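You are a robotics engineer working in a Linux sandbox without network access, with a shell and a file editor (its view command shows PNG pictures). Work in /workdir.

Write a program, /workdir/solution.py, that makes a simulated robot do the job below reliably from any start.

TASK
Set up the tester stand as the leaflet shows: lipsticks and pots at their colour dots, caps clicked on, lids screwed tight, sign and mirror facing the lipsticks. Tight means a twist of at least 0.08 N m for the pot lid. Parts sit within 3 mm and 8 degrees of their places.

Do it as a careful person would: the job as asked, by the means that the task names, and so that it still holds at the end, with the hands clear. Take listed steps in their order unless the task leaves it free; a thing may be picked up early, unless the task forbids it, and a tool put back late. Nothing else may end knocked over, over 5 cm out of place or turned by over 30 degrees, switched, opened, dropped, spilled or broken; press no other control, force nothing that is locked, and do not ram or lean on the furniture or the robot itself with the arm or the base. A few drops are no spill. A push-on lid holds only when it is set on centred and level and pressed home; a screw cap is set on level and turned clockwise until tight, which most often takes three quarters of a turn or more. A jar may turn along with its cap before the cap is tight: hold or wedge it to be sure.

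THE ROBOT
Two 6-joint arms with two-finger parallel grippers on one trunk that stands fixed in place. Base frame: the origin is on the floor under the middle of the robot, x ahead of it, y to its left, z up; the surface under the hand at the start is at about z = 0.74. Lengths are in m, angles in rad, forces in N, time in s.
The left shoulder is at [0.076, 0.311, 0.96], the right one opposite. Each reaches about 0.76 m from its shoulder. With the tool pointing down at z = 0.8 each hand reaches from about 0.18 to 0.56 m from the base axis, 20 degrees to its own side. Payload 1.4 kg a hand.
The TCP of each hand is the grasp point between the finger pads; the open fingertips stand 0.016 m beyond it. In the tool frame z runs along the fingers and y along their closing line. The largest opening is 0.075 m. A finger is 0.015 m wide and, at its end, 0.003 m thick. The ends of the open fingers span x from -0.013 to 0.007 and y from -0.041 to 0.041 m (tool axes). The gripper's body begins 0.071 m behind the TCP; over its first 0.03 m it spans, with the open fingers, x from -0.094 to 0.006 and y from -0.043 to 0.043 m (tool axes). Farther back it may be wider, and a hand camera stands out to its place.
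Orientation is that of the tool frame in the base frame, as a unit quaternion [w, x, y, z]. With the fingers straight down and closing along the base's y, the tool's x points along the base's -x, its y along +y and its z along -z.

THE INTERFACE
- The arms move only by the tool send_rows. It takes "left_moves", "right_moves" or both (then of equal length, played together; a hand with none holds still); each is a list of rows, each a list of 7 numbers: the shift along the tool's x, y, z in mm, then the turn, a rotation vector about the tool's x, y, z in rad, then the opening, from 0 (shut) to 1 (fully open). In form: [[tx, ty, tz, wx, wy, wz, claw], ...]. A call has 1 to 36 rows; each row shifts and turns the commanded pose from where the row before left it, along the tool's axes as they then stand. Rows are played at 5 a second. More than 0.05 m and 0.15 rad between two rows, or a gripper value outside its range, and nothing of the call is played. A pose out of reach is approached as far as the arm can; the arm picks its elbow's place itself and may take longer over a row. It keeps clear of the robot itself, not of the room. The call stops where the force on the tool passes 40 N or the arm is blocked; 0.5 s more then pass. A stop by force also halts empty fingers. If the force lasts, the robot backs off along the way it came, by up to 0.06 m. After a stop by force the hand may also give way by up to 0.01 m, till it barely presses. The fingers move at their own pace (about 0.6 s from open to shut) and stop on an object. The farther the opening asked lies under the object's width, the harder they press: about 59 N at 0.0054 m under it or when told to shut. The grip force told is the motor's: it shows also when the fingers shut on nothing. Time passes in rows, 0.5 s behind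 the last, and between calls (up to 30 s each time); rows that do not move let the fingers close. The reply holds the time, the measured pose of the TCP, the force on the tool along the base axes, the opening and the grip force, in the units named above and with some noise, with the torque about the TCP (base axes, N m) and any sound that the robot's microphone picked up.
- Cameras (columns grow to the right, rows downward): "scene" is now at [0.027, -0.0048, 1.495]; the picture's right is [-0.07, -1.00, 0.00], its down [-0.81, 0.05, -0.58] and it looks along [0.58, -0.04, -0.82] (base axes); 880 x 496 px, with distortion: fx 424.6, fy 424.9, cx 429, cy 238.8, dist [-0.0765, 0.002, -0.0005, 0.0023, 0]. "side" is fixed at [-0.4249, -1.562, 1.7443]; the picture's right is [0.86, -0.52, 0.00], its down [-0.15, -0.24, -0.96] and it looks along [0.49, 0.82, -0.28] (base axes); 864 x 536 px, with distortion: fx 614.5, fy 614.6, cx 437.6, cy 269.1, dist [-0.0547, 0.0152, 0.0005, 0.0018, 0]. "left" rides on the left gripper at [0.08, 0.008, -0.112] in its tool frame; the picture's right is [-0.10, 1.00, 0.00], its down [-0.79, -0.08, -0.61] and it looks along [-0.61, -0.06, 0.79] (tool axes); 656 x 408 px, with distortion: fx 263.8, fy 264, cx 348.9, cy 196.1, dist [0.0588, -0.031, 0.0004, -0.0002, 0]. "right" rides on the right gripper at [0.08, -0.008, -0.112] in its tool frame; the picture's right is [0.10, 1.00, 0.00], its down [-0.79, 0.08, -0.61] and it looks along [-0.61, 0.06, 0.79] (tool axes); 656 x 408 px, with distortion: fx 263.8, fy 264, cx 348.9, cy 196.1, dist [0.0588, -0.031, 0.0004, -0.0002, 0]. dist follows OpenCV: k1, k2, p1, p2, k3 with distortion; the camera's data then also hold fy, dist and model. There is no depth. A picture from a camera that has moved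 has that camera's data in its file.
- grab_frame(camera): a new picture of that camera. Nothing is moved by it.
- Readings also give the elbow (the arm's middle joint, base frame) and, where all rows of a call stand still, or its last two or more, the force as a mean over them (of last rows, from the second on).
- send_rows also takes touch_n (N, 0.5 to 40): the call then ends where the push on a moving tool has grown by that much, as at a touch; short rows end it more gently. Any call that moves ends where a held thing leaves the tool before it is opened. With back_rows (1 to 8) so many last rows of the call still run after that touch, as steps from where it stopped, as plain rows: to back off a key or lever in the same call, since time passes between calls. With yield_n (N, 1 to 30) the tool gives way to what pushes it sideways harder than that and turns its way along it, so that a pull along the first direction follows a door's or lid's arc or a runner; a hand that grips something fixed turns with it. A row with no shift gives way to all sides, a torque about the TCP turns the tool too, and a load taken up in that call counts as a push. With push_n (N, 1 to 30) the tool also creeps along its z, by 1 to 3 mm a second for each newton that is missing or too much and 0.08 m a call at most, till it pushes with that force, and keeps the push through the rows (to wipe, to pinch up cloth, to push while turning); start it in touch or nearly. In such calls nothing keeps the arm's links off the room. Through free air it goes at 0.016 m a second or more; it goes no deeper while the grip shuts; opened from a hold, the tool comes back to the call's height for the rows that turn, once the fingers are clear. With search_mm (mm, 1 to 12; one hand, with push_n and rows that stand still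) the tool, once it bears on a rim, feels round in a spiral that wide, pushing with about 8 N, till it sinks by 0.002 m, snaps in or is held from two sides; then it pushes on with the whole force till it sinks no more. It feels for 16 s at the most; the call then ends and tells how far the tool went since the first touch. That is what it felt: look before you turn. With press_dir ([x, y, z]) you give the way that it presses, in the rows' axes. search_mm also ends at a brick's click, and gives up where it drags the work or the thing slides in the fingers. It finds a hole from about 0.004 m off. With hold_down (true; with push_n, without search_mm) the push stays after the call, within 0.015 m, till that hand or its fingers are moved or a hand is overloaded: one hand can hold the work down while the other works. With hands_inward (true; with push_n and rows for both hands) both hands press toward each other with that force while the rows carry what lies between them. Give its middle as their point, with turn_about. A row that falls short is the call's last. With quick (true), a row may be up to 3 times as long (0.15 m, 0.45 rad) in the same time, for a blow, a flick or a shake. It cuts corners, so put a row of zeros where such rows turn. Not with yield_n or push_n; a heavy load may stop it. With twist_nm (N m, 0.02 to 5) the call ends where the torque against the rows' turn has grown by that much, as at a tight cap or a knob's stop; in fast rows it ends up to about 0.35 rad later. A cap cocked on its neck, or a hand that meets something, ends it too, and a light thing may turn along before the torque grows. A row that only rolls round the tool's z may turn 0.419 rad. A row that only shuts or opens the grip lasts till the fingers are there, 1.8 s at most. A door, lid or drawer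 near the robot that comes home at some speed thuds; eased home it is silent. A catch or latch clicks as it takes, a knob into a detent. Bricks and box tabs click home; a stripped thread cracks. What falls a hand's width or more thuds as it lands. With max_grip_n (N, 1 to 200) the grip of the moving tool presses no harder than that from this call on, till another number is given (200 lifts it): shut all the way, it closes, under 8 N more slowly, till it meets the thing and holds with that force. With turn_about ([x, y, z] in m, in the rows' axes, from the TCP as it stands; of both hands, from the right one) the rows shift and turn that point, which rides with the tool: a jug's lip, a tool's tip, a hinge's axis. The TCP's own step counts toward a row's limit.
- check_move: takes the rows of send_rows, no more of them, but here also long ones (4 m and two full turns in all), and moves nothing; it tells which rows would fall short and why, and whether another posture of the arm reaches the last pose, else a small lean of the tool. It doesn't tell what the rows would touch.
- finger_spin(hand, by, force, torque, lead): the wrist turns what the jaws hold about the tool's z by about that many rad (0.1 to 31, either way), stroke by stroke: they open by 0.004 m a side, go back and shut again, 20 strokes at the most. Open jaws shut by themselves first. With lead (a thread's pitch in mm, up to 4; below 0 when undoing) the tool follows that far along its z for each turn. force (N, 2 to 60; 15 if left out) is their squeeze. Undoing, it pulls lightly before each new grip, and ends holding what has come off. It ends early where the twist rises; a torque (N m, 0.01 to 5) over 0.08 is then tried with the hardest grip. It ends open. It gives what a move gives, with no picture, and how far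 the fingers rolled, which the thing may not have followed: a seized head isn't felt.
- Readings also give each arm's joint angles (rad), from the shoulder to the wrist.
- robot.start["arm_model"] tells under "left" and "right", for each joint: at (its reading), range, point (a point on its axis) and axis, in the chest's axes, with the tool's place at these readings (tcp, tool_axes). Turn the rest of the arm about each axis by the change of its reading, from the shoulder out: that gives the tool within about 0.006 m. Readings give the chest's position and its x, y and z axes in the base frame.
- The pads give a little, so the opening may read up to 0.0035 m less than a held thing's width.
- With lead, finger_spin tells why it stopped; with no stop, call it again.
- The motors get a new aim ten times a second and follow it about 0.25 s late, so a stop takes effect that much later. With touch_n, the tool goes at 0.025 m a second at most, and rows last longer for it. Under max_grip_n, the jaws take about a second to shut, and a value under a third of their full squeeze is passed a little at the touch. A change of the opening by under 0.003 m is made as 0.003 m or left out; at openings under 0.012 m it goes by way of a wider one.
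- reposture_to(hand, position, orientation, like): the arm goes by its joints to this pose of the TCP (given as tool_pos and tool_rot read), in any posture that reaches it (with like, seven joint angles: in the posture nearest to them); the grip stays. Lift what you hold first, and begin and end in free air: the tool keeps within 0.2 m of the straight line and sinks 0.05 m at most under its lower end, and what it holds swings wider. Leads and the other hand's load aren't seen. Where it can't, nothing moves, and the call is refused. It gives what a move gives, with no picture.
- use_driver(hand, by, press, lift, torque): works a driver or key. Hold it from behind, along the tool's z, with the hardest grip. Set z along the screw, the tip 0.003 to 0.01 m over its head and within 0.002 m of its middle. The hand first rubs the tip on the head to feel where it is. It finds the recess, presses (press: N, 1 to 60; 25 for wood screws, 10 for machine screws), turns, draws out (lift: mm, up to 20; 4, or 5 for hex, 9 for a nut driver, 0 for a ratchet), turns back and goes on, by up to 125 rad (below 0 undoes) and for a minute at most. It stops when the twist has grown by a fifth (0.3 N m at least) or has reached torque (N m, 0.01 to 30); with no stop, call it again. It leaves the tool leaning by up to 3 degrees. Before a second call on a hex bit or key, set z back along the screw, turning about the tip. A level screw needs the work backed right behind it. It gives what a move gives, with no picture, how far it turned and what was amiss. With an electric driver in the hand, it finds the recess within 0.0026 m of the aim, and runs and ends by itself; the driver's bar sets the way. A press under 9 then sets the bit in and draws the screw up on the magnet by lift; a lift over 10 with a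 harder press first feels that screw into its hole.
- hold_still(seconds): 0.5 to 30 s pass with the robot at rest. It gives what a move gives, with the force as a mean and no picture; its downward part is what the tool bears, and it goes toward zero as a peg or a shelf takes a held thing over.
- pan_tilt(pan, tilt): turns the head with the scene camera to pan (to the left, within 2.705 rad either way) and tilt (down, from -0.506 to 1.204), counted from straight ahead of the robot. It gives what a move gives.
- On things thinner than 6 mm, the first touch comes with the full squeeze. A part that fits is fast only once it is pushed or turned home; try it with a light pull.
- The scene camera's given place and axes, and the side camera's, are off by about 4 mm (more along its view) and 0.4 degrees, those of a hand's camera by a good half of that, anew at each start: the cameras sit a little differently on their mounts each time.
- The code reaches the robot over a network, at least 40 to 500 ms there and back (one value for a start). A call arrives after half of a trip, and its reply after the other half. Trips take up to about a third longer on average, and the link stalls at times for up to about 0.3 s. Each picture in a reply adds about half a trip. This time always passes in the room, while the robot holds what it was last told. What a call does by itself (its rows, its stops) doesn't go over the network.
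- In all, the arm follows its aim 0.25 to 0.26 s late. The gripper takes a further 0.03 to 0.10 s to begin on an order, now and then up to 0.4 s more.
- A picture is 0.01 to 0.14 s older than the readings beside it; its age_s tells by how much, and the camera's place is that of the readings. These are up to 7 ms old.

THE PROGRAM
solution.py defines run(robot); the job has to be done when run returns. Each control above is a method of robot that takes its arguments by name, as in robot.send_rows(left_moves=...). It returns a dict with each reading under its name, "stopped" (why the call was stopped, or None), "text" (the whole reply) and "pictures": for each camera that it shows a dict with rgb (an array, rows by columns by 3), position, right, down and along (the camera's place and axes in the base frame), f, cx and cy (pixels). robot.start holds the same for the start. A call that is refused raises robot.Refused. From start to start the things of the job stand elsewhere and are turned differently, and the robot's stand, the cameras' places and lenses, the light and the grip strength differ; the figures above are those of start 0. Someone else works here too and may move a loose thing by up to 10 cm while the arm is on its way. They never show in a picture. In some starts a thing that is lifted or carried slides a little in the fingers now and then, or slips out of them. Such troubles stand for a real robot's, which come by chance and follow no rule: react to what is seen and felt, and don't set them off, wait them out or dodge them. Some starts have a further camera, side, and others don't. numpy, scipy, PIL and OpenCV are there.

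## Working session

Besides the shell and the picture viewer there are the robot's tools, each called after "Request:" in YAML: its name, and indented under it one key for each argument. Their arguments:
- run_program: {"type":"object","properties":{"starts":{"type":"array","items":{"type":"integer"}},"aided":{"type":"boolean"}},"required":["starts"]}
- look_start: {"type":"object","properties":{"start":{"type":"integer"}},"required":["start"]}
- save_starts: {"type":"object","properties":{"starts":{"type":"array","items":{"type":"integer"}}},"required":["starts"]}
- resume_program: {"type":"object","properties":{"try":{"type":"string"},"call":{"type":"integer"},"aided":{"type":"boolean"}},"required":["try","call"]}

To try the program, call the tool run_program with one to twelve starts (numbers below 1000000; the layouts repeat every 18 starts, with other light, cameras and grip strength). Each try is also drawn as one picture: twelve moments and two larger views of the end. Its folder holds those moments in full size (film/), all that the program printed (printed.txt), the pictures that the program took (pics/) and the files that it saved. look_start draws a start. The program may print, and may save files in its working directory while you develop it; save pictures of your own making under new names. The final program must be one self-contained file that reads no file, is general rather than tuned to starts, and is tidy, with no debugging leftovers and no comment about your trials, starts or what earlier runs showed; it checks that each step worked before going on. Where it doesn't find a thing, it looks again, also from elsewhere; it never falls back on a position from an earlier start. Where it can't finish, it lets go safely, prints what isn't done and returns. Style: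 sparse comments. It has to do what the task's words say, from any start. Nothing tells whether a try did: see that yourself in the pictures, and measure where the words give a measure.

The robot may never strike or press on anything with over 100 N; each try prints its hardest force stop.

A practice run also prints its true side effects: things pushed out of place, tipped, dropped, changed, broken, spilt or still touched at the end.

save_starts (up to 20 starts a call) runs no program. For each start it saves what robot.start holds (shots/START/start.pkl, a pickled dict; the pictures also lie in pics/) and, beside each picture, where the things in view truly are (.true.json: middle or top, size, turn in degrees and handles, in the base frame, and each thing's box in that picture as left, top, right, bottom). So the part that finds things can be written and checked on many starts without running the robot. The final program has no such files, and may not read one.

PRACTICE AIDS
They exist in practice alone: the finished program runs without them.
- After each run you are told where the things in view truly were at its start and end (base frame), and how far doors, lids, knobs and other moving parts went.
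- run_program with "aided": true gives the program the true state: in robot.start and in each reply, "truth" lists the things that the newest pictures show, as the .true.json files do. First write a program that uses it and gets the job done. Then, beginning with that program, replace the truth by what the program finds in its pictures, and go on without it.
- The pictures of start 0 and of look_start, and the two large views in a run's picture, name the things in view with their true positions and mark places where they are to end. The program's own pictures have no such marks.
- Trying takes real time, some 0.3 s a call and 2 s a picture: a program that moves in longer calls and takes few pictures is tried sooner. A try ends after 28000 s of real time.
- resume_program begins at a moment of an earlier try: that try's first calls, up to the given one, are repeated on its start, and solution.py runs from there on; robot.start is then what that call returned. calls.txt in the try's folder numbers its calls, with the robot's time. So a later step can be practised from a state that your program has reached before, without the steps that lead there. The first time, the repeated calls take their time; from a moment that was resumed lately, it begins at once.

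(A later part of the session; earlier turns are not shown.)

```bash
cd /workdir; wc -l src/*.py; cat src/a_base.py src/b_arm.py
```

```text
   90 src/a_base.py
  199 src/b_arm.py
  175 src/c_view.py
  157 src/d_stand.py
  218 src/e_parts.py
  156 src/e_search.py
   53 src/f_space.py
  162 src/g_kinds.py
  153 src/h_cell.py
  162 src/i_plan.py
   52 src/j_stand.py
   88 src/k_hand.py
  142 src/l_fit.py
  108 src/m_job.py
   92 src/z_dev.py
 2007 total
"""Sets up the tester stand: pots and lids, swab cup, lipsticks and caps, mirror and sign."""
import copy
import functools
import itertools

import cv2
import numpy as np
from scipy.spatial import ConvexHull
from scipy.spatial.transform import Rotation

cv2.setNumThreads(1)

MM = 0.001
TABLE = 0.74
EX, EY, EZ = np.eye(3)


class Setback(Exception):
    """A step did not work and can be tried again."""


# ---------------------------------------------------------------- geometry

def rot(vector):
    return cv2.Rodrigues(np.asarray(vector, float))[0]


def rotvec(R):
    return Rotation.from_matrix(R).as_rotvec()


def frame(p=(0, 0, 0), R=np.eye(3)):
    T = np.eye(4)
    T[:3, :3], T[:3, 3] = R, p
    return T


def twist(x):
    return frame(x[:3], rot(x[3:]))


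def untwist(T):
    return np.r_[T[:3, 3], rotvec(T[:3, :3])]


def inv(T):
    return frame(-T[:3, 3] @ T[:3, :3], T[:3, :3].T)


def apply(T, points):
    return points @ T[:3, :3].T + T[:3, 3]


def shifted(T, by):
    return frame(T[:3, 3] + by, T[:3, :3])


def upright(x, y, z, yaw=0.0):
    return frame((x, y, z), rot(yaw * EZ))


def heading(v):
    return np.arctan2(v[1], v[0])


def wrap(angle, period=2 * np.pi):
    return (angle + period / 2) % period - period / 2


def norm(v):
    return np.linalg.norm(v, axis=-1)


def unit(v):
    return v / np.maximum(norm(v), 1e-12)[..., None]


def pointing(azimuth, tilt, roll=0.0):
    """Tool axes with the fingers leaning from straight down toward the azimuth."""
    return rot(azimuth * EZ) @ rot((np.pi - tilt) * EY) @ rot(roll * EZ)


def gauss_newton(residual, x, steps):
    for _ in range(steps):
        r = residual(x)
        J = np.stack([(residual(x + 1e-6 * e) - r) / 1e-6 for e in np.eye(len(x))], 1)
        x = x - np.linalg.lstsq(J, r, rcond=None)[0]
    return x, J


# ---------------------------------------------------------------- arms

UPPER, FORE, ELBOW = 0.264, np.hypot(0.245, 0.06), np.arctan2(0.06, 0.245)
WRIST_TO_TCP = frame((0.1663, 0, -0.044), rot(np.pi / 2 * EY))
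Q_LOW = np.array([-2.2, -1.48, 0.56, -1.49, 0.09, -2.0])
Q_HIGH = np.array([2.2, 2.0, 2.98, 1.49, 3.05, 2.0])
Q_MIDDLE = np.array([0.3, 0.65, 1.4, 0.9, 1.57, 0])
LAG = np.array([[-5.5, -26, -20, -17, -14, -14], [5.5, 20, 12, 17, 14, 14]]) * 1e-3
STIFFNESS = np.array([90, 90, 90, 10, 10, 10])
BACKLASH = np.array([3.5, 1.1, 0.3, 0.6, 1.9, 1.3]) * 1e-3
# joint offsets, joint gains, shift of the tool, lean of the shoulder, shift and turn of the camera
CALIBRATION_MEAN = np.array([0, 10, -10, 8, 0, 0, 0, 6, -1, -7, -1, 3, 2, 0, 0, 2, -15, 0, 0, 0, -2, 2, 1]) * 1e-3
CALIBRATION_SIGMA = np.array([12, 10, 18, 48, 32, 36, 4, 6, 5, 4, 5, 3, 6, 6, 2, 7, 7, 2, 3, 3, 4, 4, 4]) * 1e-3
OPEN = 0.075
FAST, SLOW, CREEP = 0.036, 0.012, 0.004


def forward(side, q):
    T = frame((0.06, -0.3 * side, 0.96), rot(side * q[0] * EZ)) @ frame(0.02 * EX, rot(q[1] * EY))
    T = T @ frame(UPPER * EZ, rot((q[2] - np.pi / 2) * EY)) @ frame((0.245, 0, 0.06), rot(q[3] * EY))
    return T @ frame(0.074 * EX, rot(side * (np.pi / 2 - q[4]) * EZ) @ rot(side * q[5] * EX)) @ WRIST_TO_TCP


def backward(side, T):
    wrist = T @ inv(WRIST_TO_TCP)
    w = wrist[:3, 3] - (0.06, -0.3 * side, 0.96)
    azimuth = heading(w)
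    R = rot(-azimuth * EZ) @ wrist[:3, :3]
    pitch, yaw = np.arctan2(-R[2, 0], R[0, 0]), np.arcsin(np.clip(R[1, 0], -1, 1))
    roll = np.arctan2(-R[1, 2], R[1, 1])
    x, z = np.hypot(w[0], w[1]) - 0.02 - 0.074 * np.cos(pitch), w[2] + 0.074 * np.sin(pitch)
    d = np.hypot(x, z)
    if not 0.08 < d < UPPER + FORE:
        return None
    shoulder = np.arctan2(x, z) - np.arccos((UPPER ** 2 + d * d - FORE ** 2) / (2 * UPPER * d))
    elbow = np.pi + ELBOW - np.arccos((UPPER ** 2 + FORE ** 2 - d * d) / (2 * UPPER * FORE))
    return np.array([side * azimuth, shoulder, elbow, pitch - shoulder - elbow + np.pi / 2,
                     np.pi / 2 - side * yaw, side * roll])


class Arm:
    """Joint-wise control that takes out the joints' friction, on a model calibrated by the hand camera."""

    def __init__(self, robot, name):
        self.robot, self.name = robot, name
        self.side = s = -1 if name == "left" else 1
        self.base = np.array([0.06, -0.3 * s, 0])
        axes = np.array([[0.0973 * s, 0.9953, 0], [-0.7869, 0.0769 * s, -0.6123], [-0.6094, 0.0596 * s, 0.7907]])
        self.nominal_mount = frame((0.08, -0.008 * s, -0.112), rot(rotvec(axes.T)))
        self.tune(CALIBRATION_MEAN)
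        self.lag = LAG.copy()
        self.read(robot.start)
        self.command, self.aim, self.opening = self.q, forward(s, self.q), self.width
        self.held, self.calls = None, 0

    def read(self, reply):
        self.reply = reply
        self.width = reply[self.name + "_gripper_width"]
        self.force = np.array(reply[self.name + "_force"])
        q, p = np.delete(reply[self.name + "_joint angles"], 2), reply[self.name + "_tool_pos"]
        self.q = gauss_newton(lambda y: np.r_[(forward(self.side, y)[:3, 3] - p) * 4, y - q], q, 1)[0]

    def drag(self):
        return np.tanh((self.command - self.q) / 0.005)

    def tune(self, x):
        lean, middle = frame(R=rot(np.r_[x[15:17], 0])), forward(self.side, Q_MIDDLE)[:3, 3]
        self.shoulder = shifted(lean, middle + x[12:15] - apply(lean, forward(self.side, Q_MIDDLE + x[:6])[:3, 3]))
        self.x, self.mount = x, self.nominal_mount @ twist(x[17:])

    def model(self, q, drag):
        return self.shoulder @ forward(self.side, q + self.x[:6] + self.x[6:12] * (q - Q_MIDDLE) - BACKLASH * drag)

    def pose(self):
        return self.model(self.q, self.drag())

    def joints(self, T):
        """The readings at which the tool truly has this pose, or None if it is out of reach."""
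        q = backward(self.side, inv(self.shoulder) @ T)
        if q is None:
            return None
        q = (q - self.x[:6] + self.x[6:12] * Q_MIDDLE) / (1 + self.x[6:12])
        return q if (q > Q_LOW).all() and (q < Q_HIGH).all() else None

    def nearest(self, T):
        """Joints that bring the TCP to its place in T, with the least outward lean that this takes."""
        axis = unit(np.cross(T[:3, 3] - self.base, EZ))
        for lean in np.arange(0, 0.9, 0.015):
            q = self.joints(frame(T[:3, 3], rot(axis * lean) @ T[:3, :3]))
            if q is not None:
                return q
        raise Setback("a pose is out of reach")

    def send(self, commands, **options):
        """Plays one row for each joint command."""
        for first in range(0, len(commands), 36):
            chunk = commands[first:first + 36]
            rows = []
            for q in chunk:
                row = np.round(untwist(inv(self.aim) @ forward(self.side, q)), 4)
                self.aim = self.aim @ twist(row)
                rows.append([*np.round(row * (1e3, 1e3, 1e3, 1, 1, 1), 4).tolist(), min(self.opening / OPEN, 1.0)])
            reply = self.robot.send_rows(**{self.name + "_moves": rows}, **options)
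            self.command, self.calls = chunk[-1], self.calls + 1
            self.read(reply)
            if reply["stopped"] or "out of reach" in reply["text"]:
                self.anchor()
                return reply["stopped"] or "the arm fell short"
        return None

    def anchor(self):
        """Makes the command known again after the robot has changed it by itself."""
        self.command = np.clip(self.q, Q_LOW - 0.2 * np.eye(6)[2], Q_HIGH)
        self.aim, self.calls = forward(self.side, self.command), 0
        self.read(self.robot.reposture_to(
            hand=self.name, position=self.aim[:3, 3].tolist(), like=np.insert(self.command, 2, 0).tolist(),
            orientation=np.roll(Rotation.from_matrix(self.aim[:3, :3]).as_quat(), 1).tolist()))

    def between(self, a, b, step, ease):
        A, B = forward(self.side, a), forward(self.side, b)
        rows = max(norm(B[:3, 3] - A[:3, 3]) / step, norm(rotvec(A[:3, :3].T @ B[:3, :3])) / min(0.12, step * 8),
                   np.abs(b - a).max() / 0.16, 1e-3)
        at = np.linspace(0, 1, int(np.ceil(rows)) + 1)[1:]
        if ease:
            at = np.r_[at[:-1], 1 - at[0] * np.array([0.45, 0.15, 0.03, 0] if step == FAST else [0.3, 0])]
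        return [a + (b - a) * t for t in at]

    def load(self, q):
        """How much more than usual each joint's friction is; the shoulder's grows with the reach."""
        return 1 + 2.3 * (norm((forward(self.side, q) @ inv(WRIST_TO_TCP))[:2, 3] - self.base[:2]) - 0.35) * np.eye(6)[1]

    def drive(self, path, step, learn=False, **options):
        """Goes through joint targets; each joint is commanded ahead by what its friction takes, which can be
        learned from a slow move through free air."""
        commands, run = [self.command], np.zeros(6)
        last, lead = self.q, self.command - self.q
        for i, q in enumerate(path):
            ahead = np.where(np.abs(q - last) > 1e-4, np.where(q > last, self.lag[1], self.lag[0]) * self.load(q), lead)
            if step < FAST and np.abs(ahead - lead).max() > 0.01:
                commands.append(last + ahead)
            commands += self.between(commands[-1], q + ahead, step, i == len(path) - 1 and step > CREEP)
            run = np.where(run * (q - last) < 0, 0, run) + q - last
            last, lead = q, ahead
        stopped = self.send(commands[1:], **options)
        if learn and not stopped:
            change = np.clip((self.command - self.q) / self.load(self.q) - self.lag, -0.008, 0.008)
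            self.lag = np.clip(self.lag + 0.35 * np.array([run < -0.006, run > 0.006]) * change, LAG - 0.7 * LAG[1], LAG + 0.7 * LAG[1])
        return stopped

    def move(self, poses, step=FAST, **options):
        stopped = self.drive([self.nearest(T) for T in poses], step, **options)
        if stopped:
            raise Setback("the arm was stopped: " + stopped)

    def line(self, T, step=SLOW, **options):
        """Goes straight to T; joints that would hardly move are left alone."""
        start = self.pose()
        d = untwist(inv(start) @ T)
        count = int(norm(d[:3]) / 0.03 + norm(d[3:]) / 0.3) + 1
        path = np.array([self.nearest(start @ twist(d * i / count)) for i in range(1, count + 1)])
        path = np.where(np.ptp(path, axis=0) < 0.006, path[-1], path)
        change = path - (self.q - BACKLASH * self.drag())
        change[:, np.abs(change).max(0) < (0.002, 0.002, 0.002, 0.002, 0.002, 0.008)] = 0
        return self.drive(self.q + change, step, **options)

    def wrist_step(self, shift):
        """The turn of the wrist that moves the held part's foot sideways by this much."""
        ways = np.eye(6)[3:5]
        J = np.stack([((self.model(self.q + 1e-4 * way, 0) - self.model(self.q, 0)) @ self.hold)[:2, 3] / 1e-4 for way in ways], 1)
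        return np.linalg.solve(J, shift[:2]) @ ways

    def push(self, force):
        """Bears on what the tool touches with this force, without the soft wrist giving way."""
        J = np.stack([(self.model(self.q + 1e-4 * way, 0) - self.model(self.q, 0))[:3, 3] / 1e-4 for way in np.eye(6)])
        give = J @ force / STIFFNESS
        return self.send(self.between(self.command, self.q + give + np.clip(give, *self.lag), SLOW, True))

    def relax(self):
        self.send(self.between(self.command, self.q + np.clip(self.command - self.q, *self.lag / 2), 0.02, False))

    def grip(self, opening, force=200, rows=1):
        self.opening = opening
        self.send([self.command] * rows, max_grip_n=force)
        return self.width

    def look(self):
        for _ in range(3):
            view = View(self.robot.grab_frame(camera=self.name)["pictures"][self.name])
            if norm(untwist(inv(view.T) @ forward(self.side, self.q) @ self.nominal_mount)[3:]) < 0.009:
                break
            print("moving")
            self.send([self.command])
        view.q, view.drag, view.width = self.q, self.drag(), self.width
        view.tool = self.pose()
        view.T = view.tool @ self.mount
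        view.hide_fingers()
        return view
```

```bash
cd /workdir; cat src/k_hand.py src/l_fit.py src/m_job.py src/z_dev.py
```

```text
# ---------------------------------------------------------------- picking up and setting down

class Hands(Cell):
    def descend(self, arm, depth, step=SLOW):
        if depth > 0:
            arm.line(shifted(arm.pose(), -depth * EZ), step)

    def release(self, arm, opening):
        """Takes the strain off the arm, opens the fingers and draws them back."""
        arm.relax()
        arm.held = None
        arm.grip(opening)
        T = arm.pose()
        for back in (0.04, 0.028, 0.015):
            if arm.joints(shifted(T, way_out(T) * back)) is not None:
                return arm.line(shifted(T, way_out(T) * back))

    def see_hold(self, arm):
        """Looks how the part sits in the fingers, in which it may have slid; returns the view."""
        part, view = arm.held, arm.look()
        fall = unit(view.tool[2, :3] * (-1, 0, -1))
        slid, aside = np.array(list(itertools.product(range(-6, 26), range(-3, 4)))).T * MM
        middles = apply(arm.hold, part.shape.middle) + slid[:, None] * fall + aside[:, None] * np.cross(fall, EY)
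        now, before = (part.shape.score([v], (v.tool @ arm.hold)[:3, :3], apply(v.tool, middles)) - 12 * np.abs(aside)
                       for v in (view, arm.last_seen or view))
        best = now.argmax()
        gain = now[best] - now[slid == 0].max() - max(before[best] - before[slid == 0].max(), -0.02)
        if abs(slid[best]) > 3.5 * MM and gain > (0.14 if part.kind is CAPS else 0.06):
            print("SLID", slid[best], aside[best], now[best], now[slid == 0].max(), before[best], before[slid == 0].max())
            arm.hold = arm.grasped = shifted(arm.hold, slid[best] * fall)
        if part.kind is not CAPS or not arm.last_seen:
            T, score = fit_shape(part.shape, view, view.tool @ arm.grasped, view.tool[:3, :3] @ arm.level,
                                 (0.004, 0.0003, 0.001), (0.004, 0.015, 0.004))
            print("hold", round(score, 2), (untwist(inv(view.tool) @ T @ inv(arm.hold)) * 1e3).round(1))
            arm.hold = inv(view.tool) @ T
        arm.last_seen, part.T = view, view.tool @ arm.hold
        return view

    def take(self, arm, part, seat, plan):
        """Grasps and lifts the part; returns the plan as it stands after a close look."""
        arm.opening = OPEN
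        T, before = part.T @ plan[1].G, part.T
        height = TABLE + (0.125 if part.kind in HOLDERS else 0.088)
        self.travel(arm, arm.model(self.raised(arm, shifted(T, way_out(T) * 0.02), height), 0))
        if not self.table.spot(part, arm.look()):
            raise Setback("the %s is not where it was" % part.kind.name)
        moved = untwist(inv(before) @ part.T)
        if norm(moved[:3]) > 0.003 or norm(moved[3:]) > 0.08 or arm.joints(part.T @ plan[1].G) is None:
            plan = Planner(self.table, arm, part).plan(seat)
            if not plan:
                raise Setback("the %s is out of reach" % part.kind.name)
        grasp = plan[1]
        print("take", part.kind.name, round(plan[0], 2), plan[3], "lean", np.degrees(np.arctan2(-grasp.square[2, 0], -grasp.square[2, 2])).round(), "skew", grasp.skew, grasp.opening, grasp.height)
        arm.opening = grasp.opening
        T = part.T @ grasp.G
        self.travel(arm, shifted(T, way_out(T) * 0.045))
        for back in (0.02, 0, 0.018, 0):
            if arm.line(shifted(part.T @ grasp.G, way_out(T) * back), learn=back > 0):
                raise Setback("the hand was stopped near the " + part.kind.name)
            if not self.table.sharpen(part, arm.look()):
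                raise Setback("the %s is not where it was" % part.kind.name)
            miss = untwist(inv(arm.pose()) @ part.T @ grasp.G)
            if not back: print("miss", (miss * 1e3).round(1))
            if norm(miss[:3]) < 3 * MM:
                break
        width = arm.grip(0, part.kind.squeeze)
        print("width", width, arm.reply[arm.name + "_gripper_force"])
        if not -0.0045 < width - grasp.width < 0.002:
            self.release(arm, grasp.opening)
            raise Setback("the grip missed the " + part.kind.name)
        miss = untwist(inv(arm.pose()) @ part.T @ grasp.G)
        arm.held, arm.hold = part, twist(miss * (1, 0, 1, 0, 1, 0)) @ inv(grasp.square)
        up = unit(arm.pose()[2, :3] * (1, 0, 1))
        arm.grasped, arm.level, arm.last_seen = arm.hold, np.c_[np.cross(EY, up), EY, up], None
        self.see_hold(arm)
        arm.line(shifted(arm.pose(), 0.018 * EZ), learn=True)
        return plan

    def set_down(self, arm, goal, grasp):
        part = arm.held
        self.travel(arm, shifted(goal, 0.018 * EZ) @ inv(arm.hold))
        self.see_hold(arm)
        arm.line(shifted(goal, -1.5 * MM * EZ) @ inv(arm.hold))
        print("down", (untwist(inv(goal) @ arm.pose() @ arm.hold) * 1e3).round(1))
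        self.release(arm, round(grasp.width + 0.012, 3))
        part.T = goal


# ---------------------------------------------------------------- seating parts

STROKE = 3.6


class Mouth:
    """Where a held part first meets its seat, and the tool's poses about that place (in mm)."""

    def __init__(self, job, arm, seat, spin):
        self.job, self.arm, self.rim = job, arm, seat.T @ upright(0, 0, seat.depth, spin)
        self.T = job.table.stand @ self.rim

    def look(self):
        self.T = self.job.see_stand(self.job.see_hold(self.arm) if self.arm.held else self.arm.look()) @ self.rim

    def at(self, up, aside=np.zeros(3), turn=np.zeros(3)):
        return frame(self.T[:3, 3] + (aside + up * EZ) * MM, rot(turn) @ self.T[:3, :3]) @ inv(self.arm.hold)

    def offset(self):
        return (self.arm.pose() @ self.arm.hold - self.T)[:3, 3] / MM

    def height(self):
        return self.offset()[2]

    def report(self, tag):
        print("   ", tag, self.offset().round(1), (rotvec((self.arm.pose() @ self.arm.hold)[:3, :3] @ self.T[:3, :3].T) * 1e3).round(0), self.arm.force, self.arm.width)


class Fitter(Hands):
    def reach(self, arm, seat):
        """How many mm the held part goes in before the fingers have to let go."""
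        return min(seat.depth, apply(inv(arm.hold), hand_points(round(arm.width, 3)))[:, 2].min() - 2.5 * MM) / MM

    def tipping(self, arm, mouth, angle):
        """The side toward which the held part is best tipped over its seat, and that turn."""
        bearing = heading(arm.base - mouth.T[:3, 3])
        if not arm.held.shape.round:
            bearing -= wrap(bearing - heading(mouth.T[:3, 0]) - np.pi / 4, np.pi / 2)
        obstacles, options = self.table.obstacles(arm.held), [(9, EX, np.zeros(3))]
        for quarters, share in itertools.product((0, 2, 1, -1), (1, 0.6, 0.3)):
            side = rot((bearing + quarters * np.pi / 2) * EZ)[:, 0]
            tip = np.cross(EZ, side) * angle * share
            if all(arm.joints(mouth.at(up, turn=tip)) is not None for up in (-6, 10)):
                gap = clearance(apply(mouth.at(-6, turn=tip), hand_points(round(arm.width, 3))), obstacles, 0.007)
                options.append((0.1 * (quarters != 0) + 0.1 * (quarters % 2) - share - 150 * gap, side, tip))
        return min(options, key=lambda option: option[0])[1:]

    def insert(self, arm, seat, spin):
        """Dips the foot's low edge into the seat, shoves it against the wall there, and rights the part as it sinks."""
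        mouth = Mouth(self, arm, seat, spin)
        side, tip = self.tipping(arm, mouth, min(0.2, 0.005 / arm.width))
        self.travel(arm, mouth.at(18, -3.5 * side, tip))
        for short in (3.5, 3.5, 5.5, 2, 4.5, 3):
            mouth.look()
            arm.move([mouth.at(7, -short * side, tip)], CREEP, learn=True)
            arm.move([mouth.at(-2, -short * side, tip)], CREEP)
            mouth.report("touch")
            if mouth.height() > -2.2:
                shove, down = arm.wrist_step(0.85 * arm.width * side), arm.nearest(mouth.at(-5, turn=tip)) - arm.nearest(mouth.at(0, turn=tip))
                arm.send([arm.command + a * shove + b * down
                          for a, b in ((0.4, 0), (0.7, 0), (1, 0), (1, 0), (1, 0.5), (1, 1), (1, 1), (0.5, 1), (0.2, 1))])
                mouth.report("shoved")
            if mouth.height() < -2.2:
                reach = self.reach(arm, seat)
                arm.move([mouth.at(-min(8, reach), turn=tip / 2), mouth.at(-reach - 0.5)], CREEP)
                mouth.report("end")
                if mouth.height() < -0.6 * reach:
                    return
            print("RETRY")
            arm.move([shifted(arm.pose(), 0.01 * EZ), mouth.at(18, -3.5 * side, tip)], SLOW)
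        raise Setback("the %s does not go in" % seat.kind.name)

    def wound_back(self, arm, seat):
        """The mouth of a lid's seat, turned so that the wrist has a whole stroke before it."""
        mouths = [Mouth(self, arm, seat, spin) for spin in np.arange(0, 2 * np.pi, 0.05)]
        return min(mouths, key=lambda mouth: 9 if (q := arm.joints(mouth.at(0))) is None else abs(q[5] + STROKE / 2))

    def start_thread(self, arm, seat):
        mouth = self.wound_back(arm, seat)
        for _ in range(4):
            self.travel(arm, mouth.at(20))
            mouth.look()
            arm.move([mouth.at(7)], CREEP, learn=True)
            mouth.look()
            arm.line(mouth.at(3), CREEP)
            mouth.report("hover")
            arm.move([mouth.at(-7)], CREEP)
            mouth.report("down")
            arm.move([mouth.at(-7 - 0.45 * turn, turn=-turn * EZ) for turn in np.linspace(0.3, STROKE, 12)], SLOW)
            mouth.report("turned")
            if mouth.height() < -1.8:
                return
            print("RETRY")
        raise Setback("the lid does not find its thread")

    def tighten(self, arm, seat):
        """Turns the lid on, stroke by stroke, until the wrist trails by what a twist of some 0.2 N m takes."""
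        arm.hold = inv(Grasp(*LIDS.holds[0], pointing(0, 0)).square)
        mouth = self.wound_back(arm, seat)
        for _ in range(5):
            arm.opening = 0.05
            self.travel(arm, mouth.at(20))
            mouth.look()
            arm.move([mouth.at(5, turn=0.02 * EZ)], SLOW)
            friction = (arm.q - arm.command)[5]
            arm.line(mouth.at(-3.5))
            turn = strain = 0
            if abs(arm.grip(0, 30) - LID.size[0]) < 1.8 * MM:
                mouth.report("gripped")
                while turn < STROKE and strain < 0.03:
                    turn += 0.25 if strain < 0.011 else 0.1
                    arm.move([mouth.at(-4.5, turn=-turn * EZ)], SLOW)
                    strain = (arm.command - arm.q)[5] - friction
                    if strain > 0.008: print("      ", round(turn, 2), round(strain * 1e3), arm.reply["right_wrist_torque"][2], mouth.offset().round(1))
            print("    stroke", turn, round(friction * 1e3), round(strain * 1e3), arm.width)
            self.release(arm, 0.05)
            if strain >= 0.03:
                return
        raise Setback("the lid does not get tight")

    def press_on(self, arm, seat, spin):
        mouth = Mouth(self, arm, seat, spin)
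        self.travel(arm, mouth.at(22))
        mouth.look()
        arm.move([mouth.at(8)], CREEP, learn=True)
        mouth.report("hover")
        mouth.look()
        arm.line(mouth.at(-14), CREEP)
        mouth.report("stick")
        arm.line(mouth.at(-36), CREEP)
        mouth.report("tube")
        arm.line(mouth.at(-43), CREEP)
        mouth.report("base")
        arm.grip(0)
        for force in (10, 16, 22, 28, 34):
            arm.push(-force * EZ)
            mouth.report(force)
            if "click" in arm.reply["text"]:
                break
        arm.look()


# ---------------------------------------------------------------- the job

class Job(Fitter):
    def prepare(self):
        for arm in self.arms.values():
            arm.anchor()
            arm.opening = OPEN
            self.park(arm)
        view = self.locate_stand()
        for name, arm in self.arms.items():
            self.sight_fingers(arm)
            self.sight_stand(arm, SIGHTS)
            self.survey(arm, [kind for kind in KINDS if kind.hand == name], [view])

    def shift_stand(self, goal):
        plans = [plan for arm in self.arms.values() if (plan := plan_shift(self.table, arm, goal))]
        if not plans:
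            raise Setback("the stand is out of reach")
        cost, arm, path, grip, opening, width = min(plans, key=lambda plan: plan[0])
        print("stand grip", arm.name, cost, grip[:3, 3], np.degrees(np.arccos(-grip[2, 2])), width)
        arm.opening = opening
        self.travel(arm, shifted(path[0] @ grip, 0.03 * EZ))
        for height in (0.018, 0):
            arm.line(shifted(self.see_stand(arm.look()) @ grip, height * EZ))
        self.see_stand(arm.look())
        try:
            if abs(arm.grip(0) - width) > 0.005:
                raise Setback("the grip missed the stand")
            arm.line(shifted(arm.pose(), 0.016 * EZ))
            arm.move([shifted(T @ grip, 0.018 * EZ) for T in path[1:]], 0.02)
        finally:
            self.descend(arm, arm.pose()[2, 3] - grip[2, 3] - TABLE)
            self.release(arm, opening)

    def bring_stand(self):
        goal = work_place(self.table)
        for _ in range(5):
            off = untwist(inv(goal) @ self.table.stand)
            print("stand off", off)
            if norm(off[:2]) < 0.02 and abs(off[5]) < 0.12:
                break
            try:
                self.shift_stand(goal)
            except Setback as setback:
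                print(setback)
            self.locate_stand()
        for arm in self.arms.values():
            self.sight_stand(arm, SIGHTS[:3])

    def in_seat(self, part, view):
        """Whether the view shows the part in its seat."""
        seat = part.seat
        T = self.see_stand(view) @ inv(self.table.stand) @ part.T
        shape = part.shape if seat.kind in (LIDS, CAPS) else part.shape.sunk(seat.depth)
        seen, score = fit_shape(shape, self.table.unhidden(view, part), T, np.eye(3), (0.0007, 0.0007, 0.01), (0.02, 0.02, 0.02))
        print("seated", round(score, 2), ((seen - T)[:3, 3] * 1e3).round(1), seen[:2, 2].round(3))
        return score > 0.2 and abs((seen - T)[2, 3]) < 0.004

    def place(self, part, seat, plan):
        """Moves the part to its seat, or to where it can be taken better."""
        arm = self.arms[part.kind.hand]
        _, grasp, goal, final = self.take(arm, part, seat, plan)
        if not final:
            return self.set_down(arm, goal, grasp)
        spin = heading((inv(self.table.stand) @ goal)[:3, 0])
        if part.kind is LIDS:
            self.start_thread(arm, seat)
        elif part.kind is CAPS:
            self.press_on(arm, seat, spin)
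        else:
            self.insert(arm, seat, spin)
        self.release(arm, round(grasp.width + 0.009, 3))
        part.T, part.seat = self.table.stand @ seat.T @ upright(0, 0, 0, spin), seat
        if part.kind is LIDS:
            self.tighten(arm, seat)
        self.in_seat(part, arm.look())

    def choose(self, seats):
        """The part that is easiest to move toward one of these seats, its seat and the plan."""
        best = None
        for kind, seat in {seat.kind: seat for seat in seats[::-1]}.items():
            arm = self.arms[kind.hand]
            for part in sorted(self.table.loose(kind), key=lambda part: norm(part.middle() - arm.base)):
                plan = Planner(self.table, arm, part).plan(seat)
                if plan and (not best or plan[0] < best[2][0]):
                    best = part, seat, plan
                if best and best[2][0] < 1.2:
                    return best
        return best

    def fill(self, seats):
        for _ in range(4 * len(seats)):
            choice = self.choose([seat for seat in seats if not self.table.sitter(seat)])
            if not choice:
                break
            part, seat, plan = choice
            for _ in range(4):
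                print("=====", seat.kind.name, "call", len(self.robot.log) - 1, self.robot.clock)
                self.place(part, seat, plan)
                plan = not part.seat and Planner(self.table, self.arms[part.kind.hand], part).plan(seat)
                if not plan:
                    break


def run(robot):
    job = Job(robot)
    job.prepare()
    job.bring_stand()
_print, _dbg, _rec = print, None, [None]


def print(*a):
    global _dbg
    _dbg = _dbg or open('dbg.txt', 'w')
    _print(*a, file=_dbg, flush=True)


class Recorder:
    """Development only: keeps every call and reply."""
    def __init__(s, robot):
        s.robot, s.Refused, s.log = robot, robot.Refused, []
        s.start, s.clock = robot.start, robot.start['clock']
        s.truth = robot.start.get('truth')
        s.log.append(('start', {}, s.pack(robot.start)))
    def pack(s, r):
        r = dict(r)
        r['pictures'] = {c: {**p, 'rgb': cv2.imencode('.png', p['rgb'])[1]} for c, p in (r.get('pictures') or {}).items() if c != 'side'}
        return r
    def __getattr__(s, name):
        def call(**k):
            r = getattr(s.robot, name)(**k)
            s.log.append((name, k, s.pack(r)))
            if r.get('truth') and k.get('camera') == 'scene': s.truth = r['truth']
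            s.clock = r.get('clock', getattr(s, 'clock', 0))
            if r.get('stopped'): print('STOPPED', len(s.log) - 1, r['stopped'])
            if 'out of reach' in r['text']: print('SHORT', len(s.log) - 1, [l for l in r['text'].split('\n') if 'out of reach' in l][0][55:])
            for line in r['text'].split('\n'):
                if 'sound' in line or 'hear' in line: print('SOUND', len(s.log) - 1, line)
            return r
        return call


_run = run


def run(robot):
    import pickle, traceback, time
    np.set_printoptions(precision=4, suppress=True, linewidth=170)
    rec = _rec[0] = Recorder(robot)
    try:
        _run(rec)
    except Exception:
        print(traceback.format_exc()); _print(traceback.format_exc()[-600:])
    finally:
        print('cpu', round(time.process_time()), 'calls', len(rec.log))
        pickle.dump(rec.log, open('log.pkl', 'wb'))


def save_state(job, name):
    import pickle
    t, seats = job.table, [s for step in STEPS for s in step]
    pickle.dump(dict(new=True,
        arms={h: dict(x=a.x, lag=a.lag, command=a.command, opening=a.opening, q=a.q, width=a.width, sightings=job.sightings[a],
                      held=a.held and t.parts.index(a.held), hold=getattr(a, 'hold', None), grasped=getattr(a, 'grasped', None), aim=a.aim) for h, a in job.arms.items()},
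        base=getattr(job, 'base', 0) + len(job.robot.log) - 1, active=job.active and job.active.name, head=job.head, stands=job.stands,
        table={k: v for k, v in t.__dict__.items() if k != 'parts'},
        parts=[(p.kind.name, p.T, p.seat and seats.index(p.seat)) for p in t.parts]), open(name + '.state', 'wb'))
    print('STATE', name, 'call', getattr(job, 'base', 0) + len(job.robot.log) - 1, job.robot.clock)


def load_state(job, pattern='*/*'):
    import pickle, glob
    found = [(sum(norm(v['q'] - job.arms[h].q) for h, v in d['arms'].items()), f, d) for f in sorted(glob.glob('/workdir/runs/' + pattern + '.state'))[::-1] for d in [pickle.load(open(f, 'rb'))]]
    gap, f, d = min(found, key=lambda x: x[0])
    print('LOADED', f, gap)
    job.base = d.get('base', 0)
    seats = [s for step in STEPS for s in step]
    t = job.table = Table.__new__(Table)
    t.__dict__.update(d['table']); t.parts = []
    for name, T, seat in d['parts']:
        t.parts.append(Part([k for k in KINDS + [HOOPS] if k.name == name][0], T)); t.parts[-1].seat = None if seat is None else seats[seat]
    for h, v in d['arms'].items():
        a = job.arms[h]; a.tune(v['x']); job.sightings[a] = v['sightings']
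        a.lag, a.command, a.opening, a.q, a.width, a.hold = v['lag'] if d.get('new') else a.lag, v['command'], v['opening'], v['q'], v['width'], v['hold']
        a.grasped, a.aim = v.get('grasped'), v.get('aim', forward(a.side, a.command))
        a.held = None if v['held'] is None else t.parts[v['held']]
    job.active, job.head, job.stands = job.arms.get(d['active']), d['head'], d['stands']


_fit_shape, _fits = fit_shape, []


def fit_shape(shape, view, T, *a, **k):
    import pickle, inspect
    out = _fit_shape(shape, view, T, *a, **k)
    name = [x.name for x in KINDS + [HOOPS] if x.shape.bodies is shape.bodies][0]
    with open('fits.pkl', 'ab') as f:
        pickle.dump(dict(who=inspect.stack(0)[1].function, name=name, T0=T, T=out[0], call=_rec[0] and len(_rec[0].log) - 1,
                         view={k: v for k, v in view.__dict__.items() if k not in ('rgb', 'free')}, free=cv2.imencode('.png', view.free)[1]), f)
    return out
```

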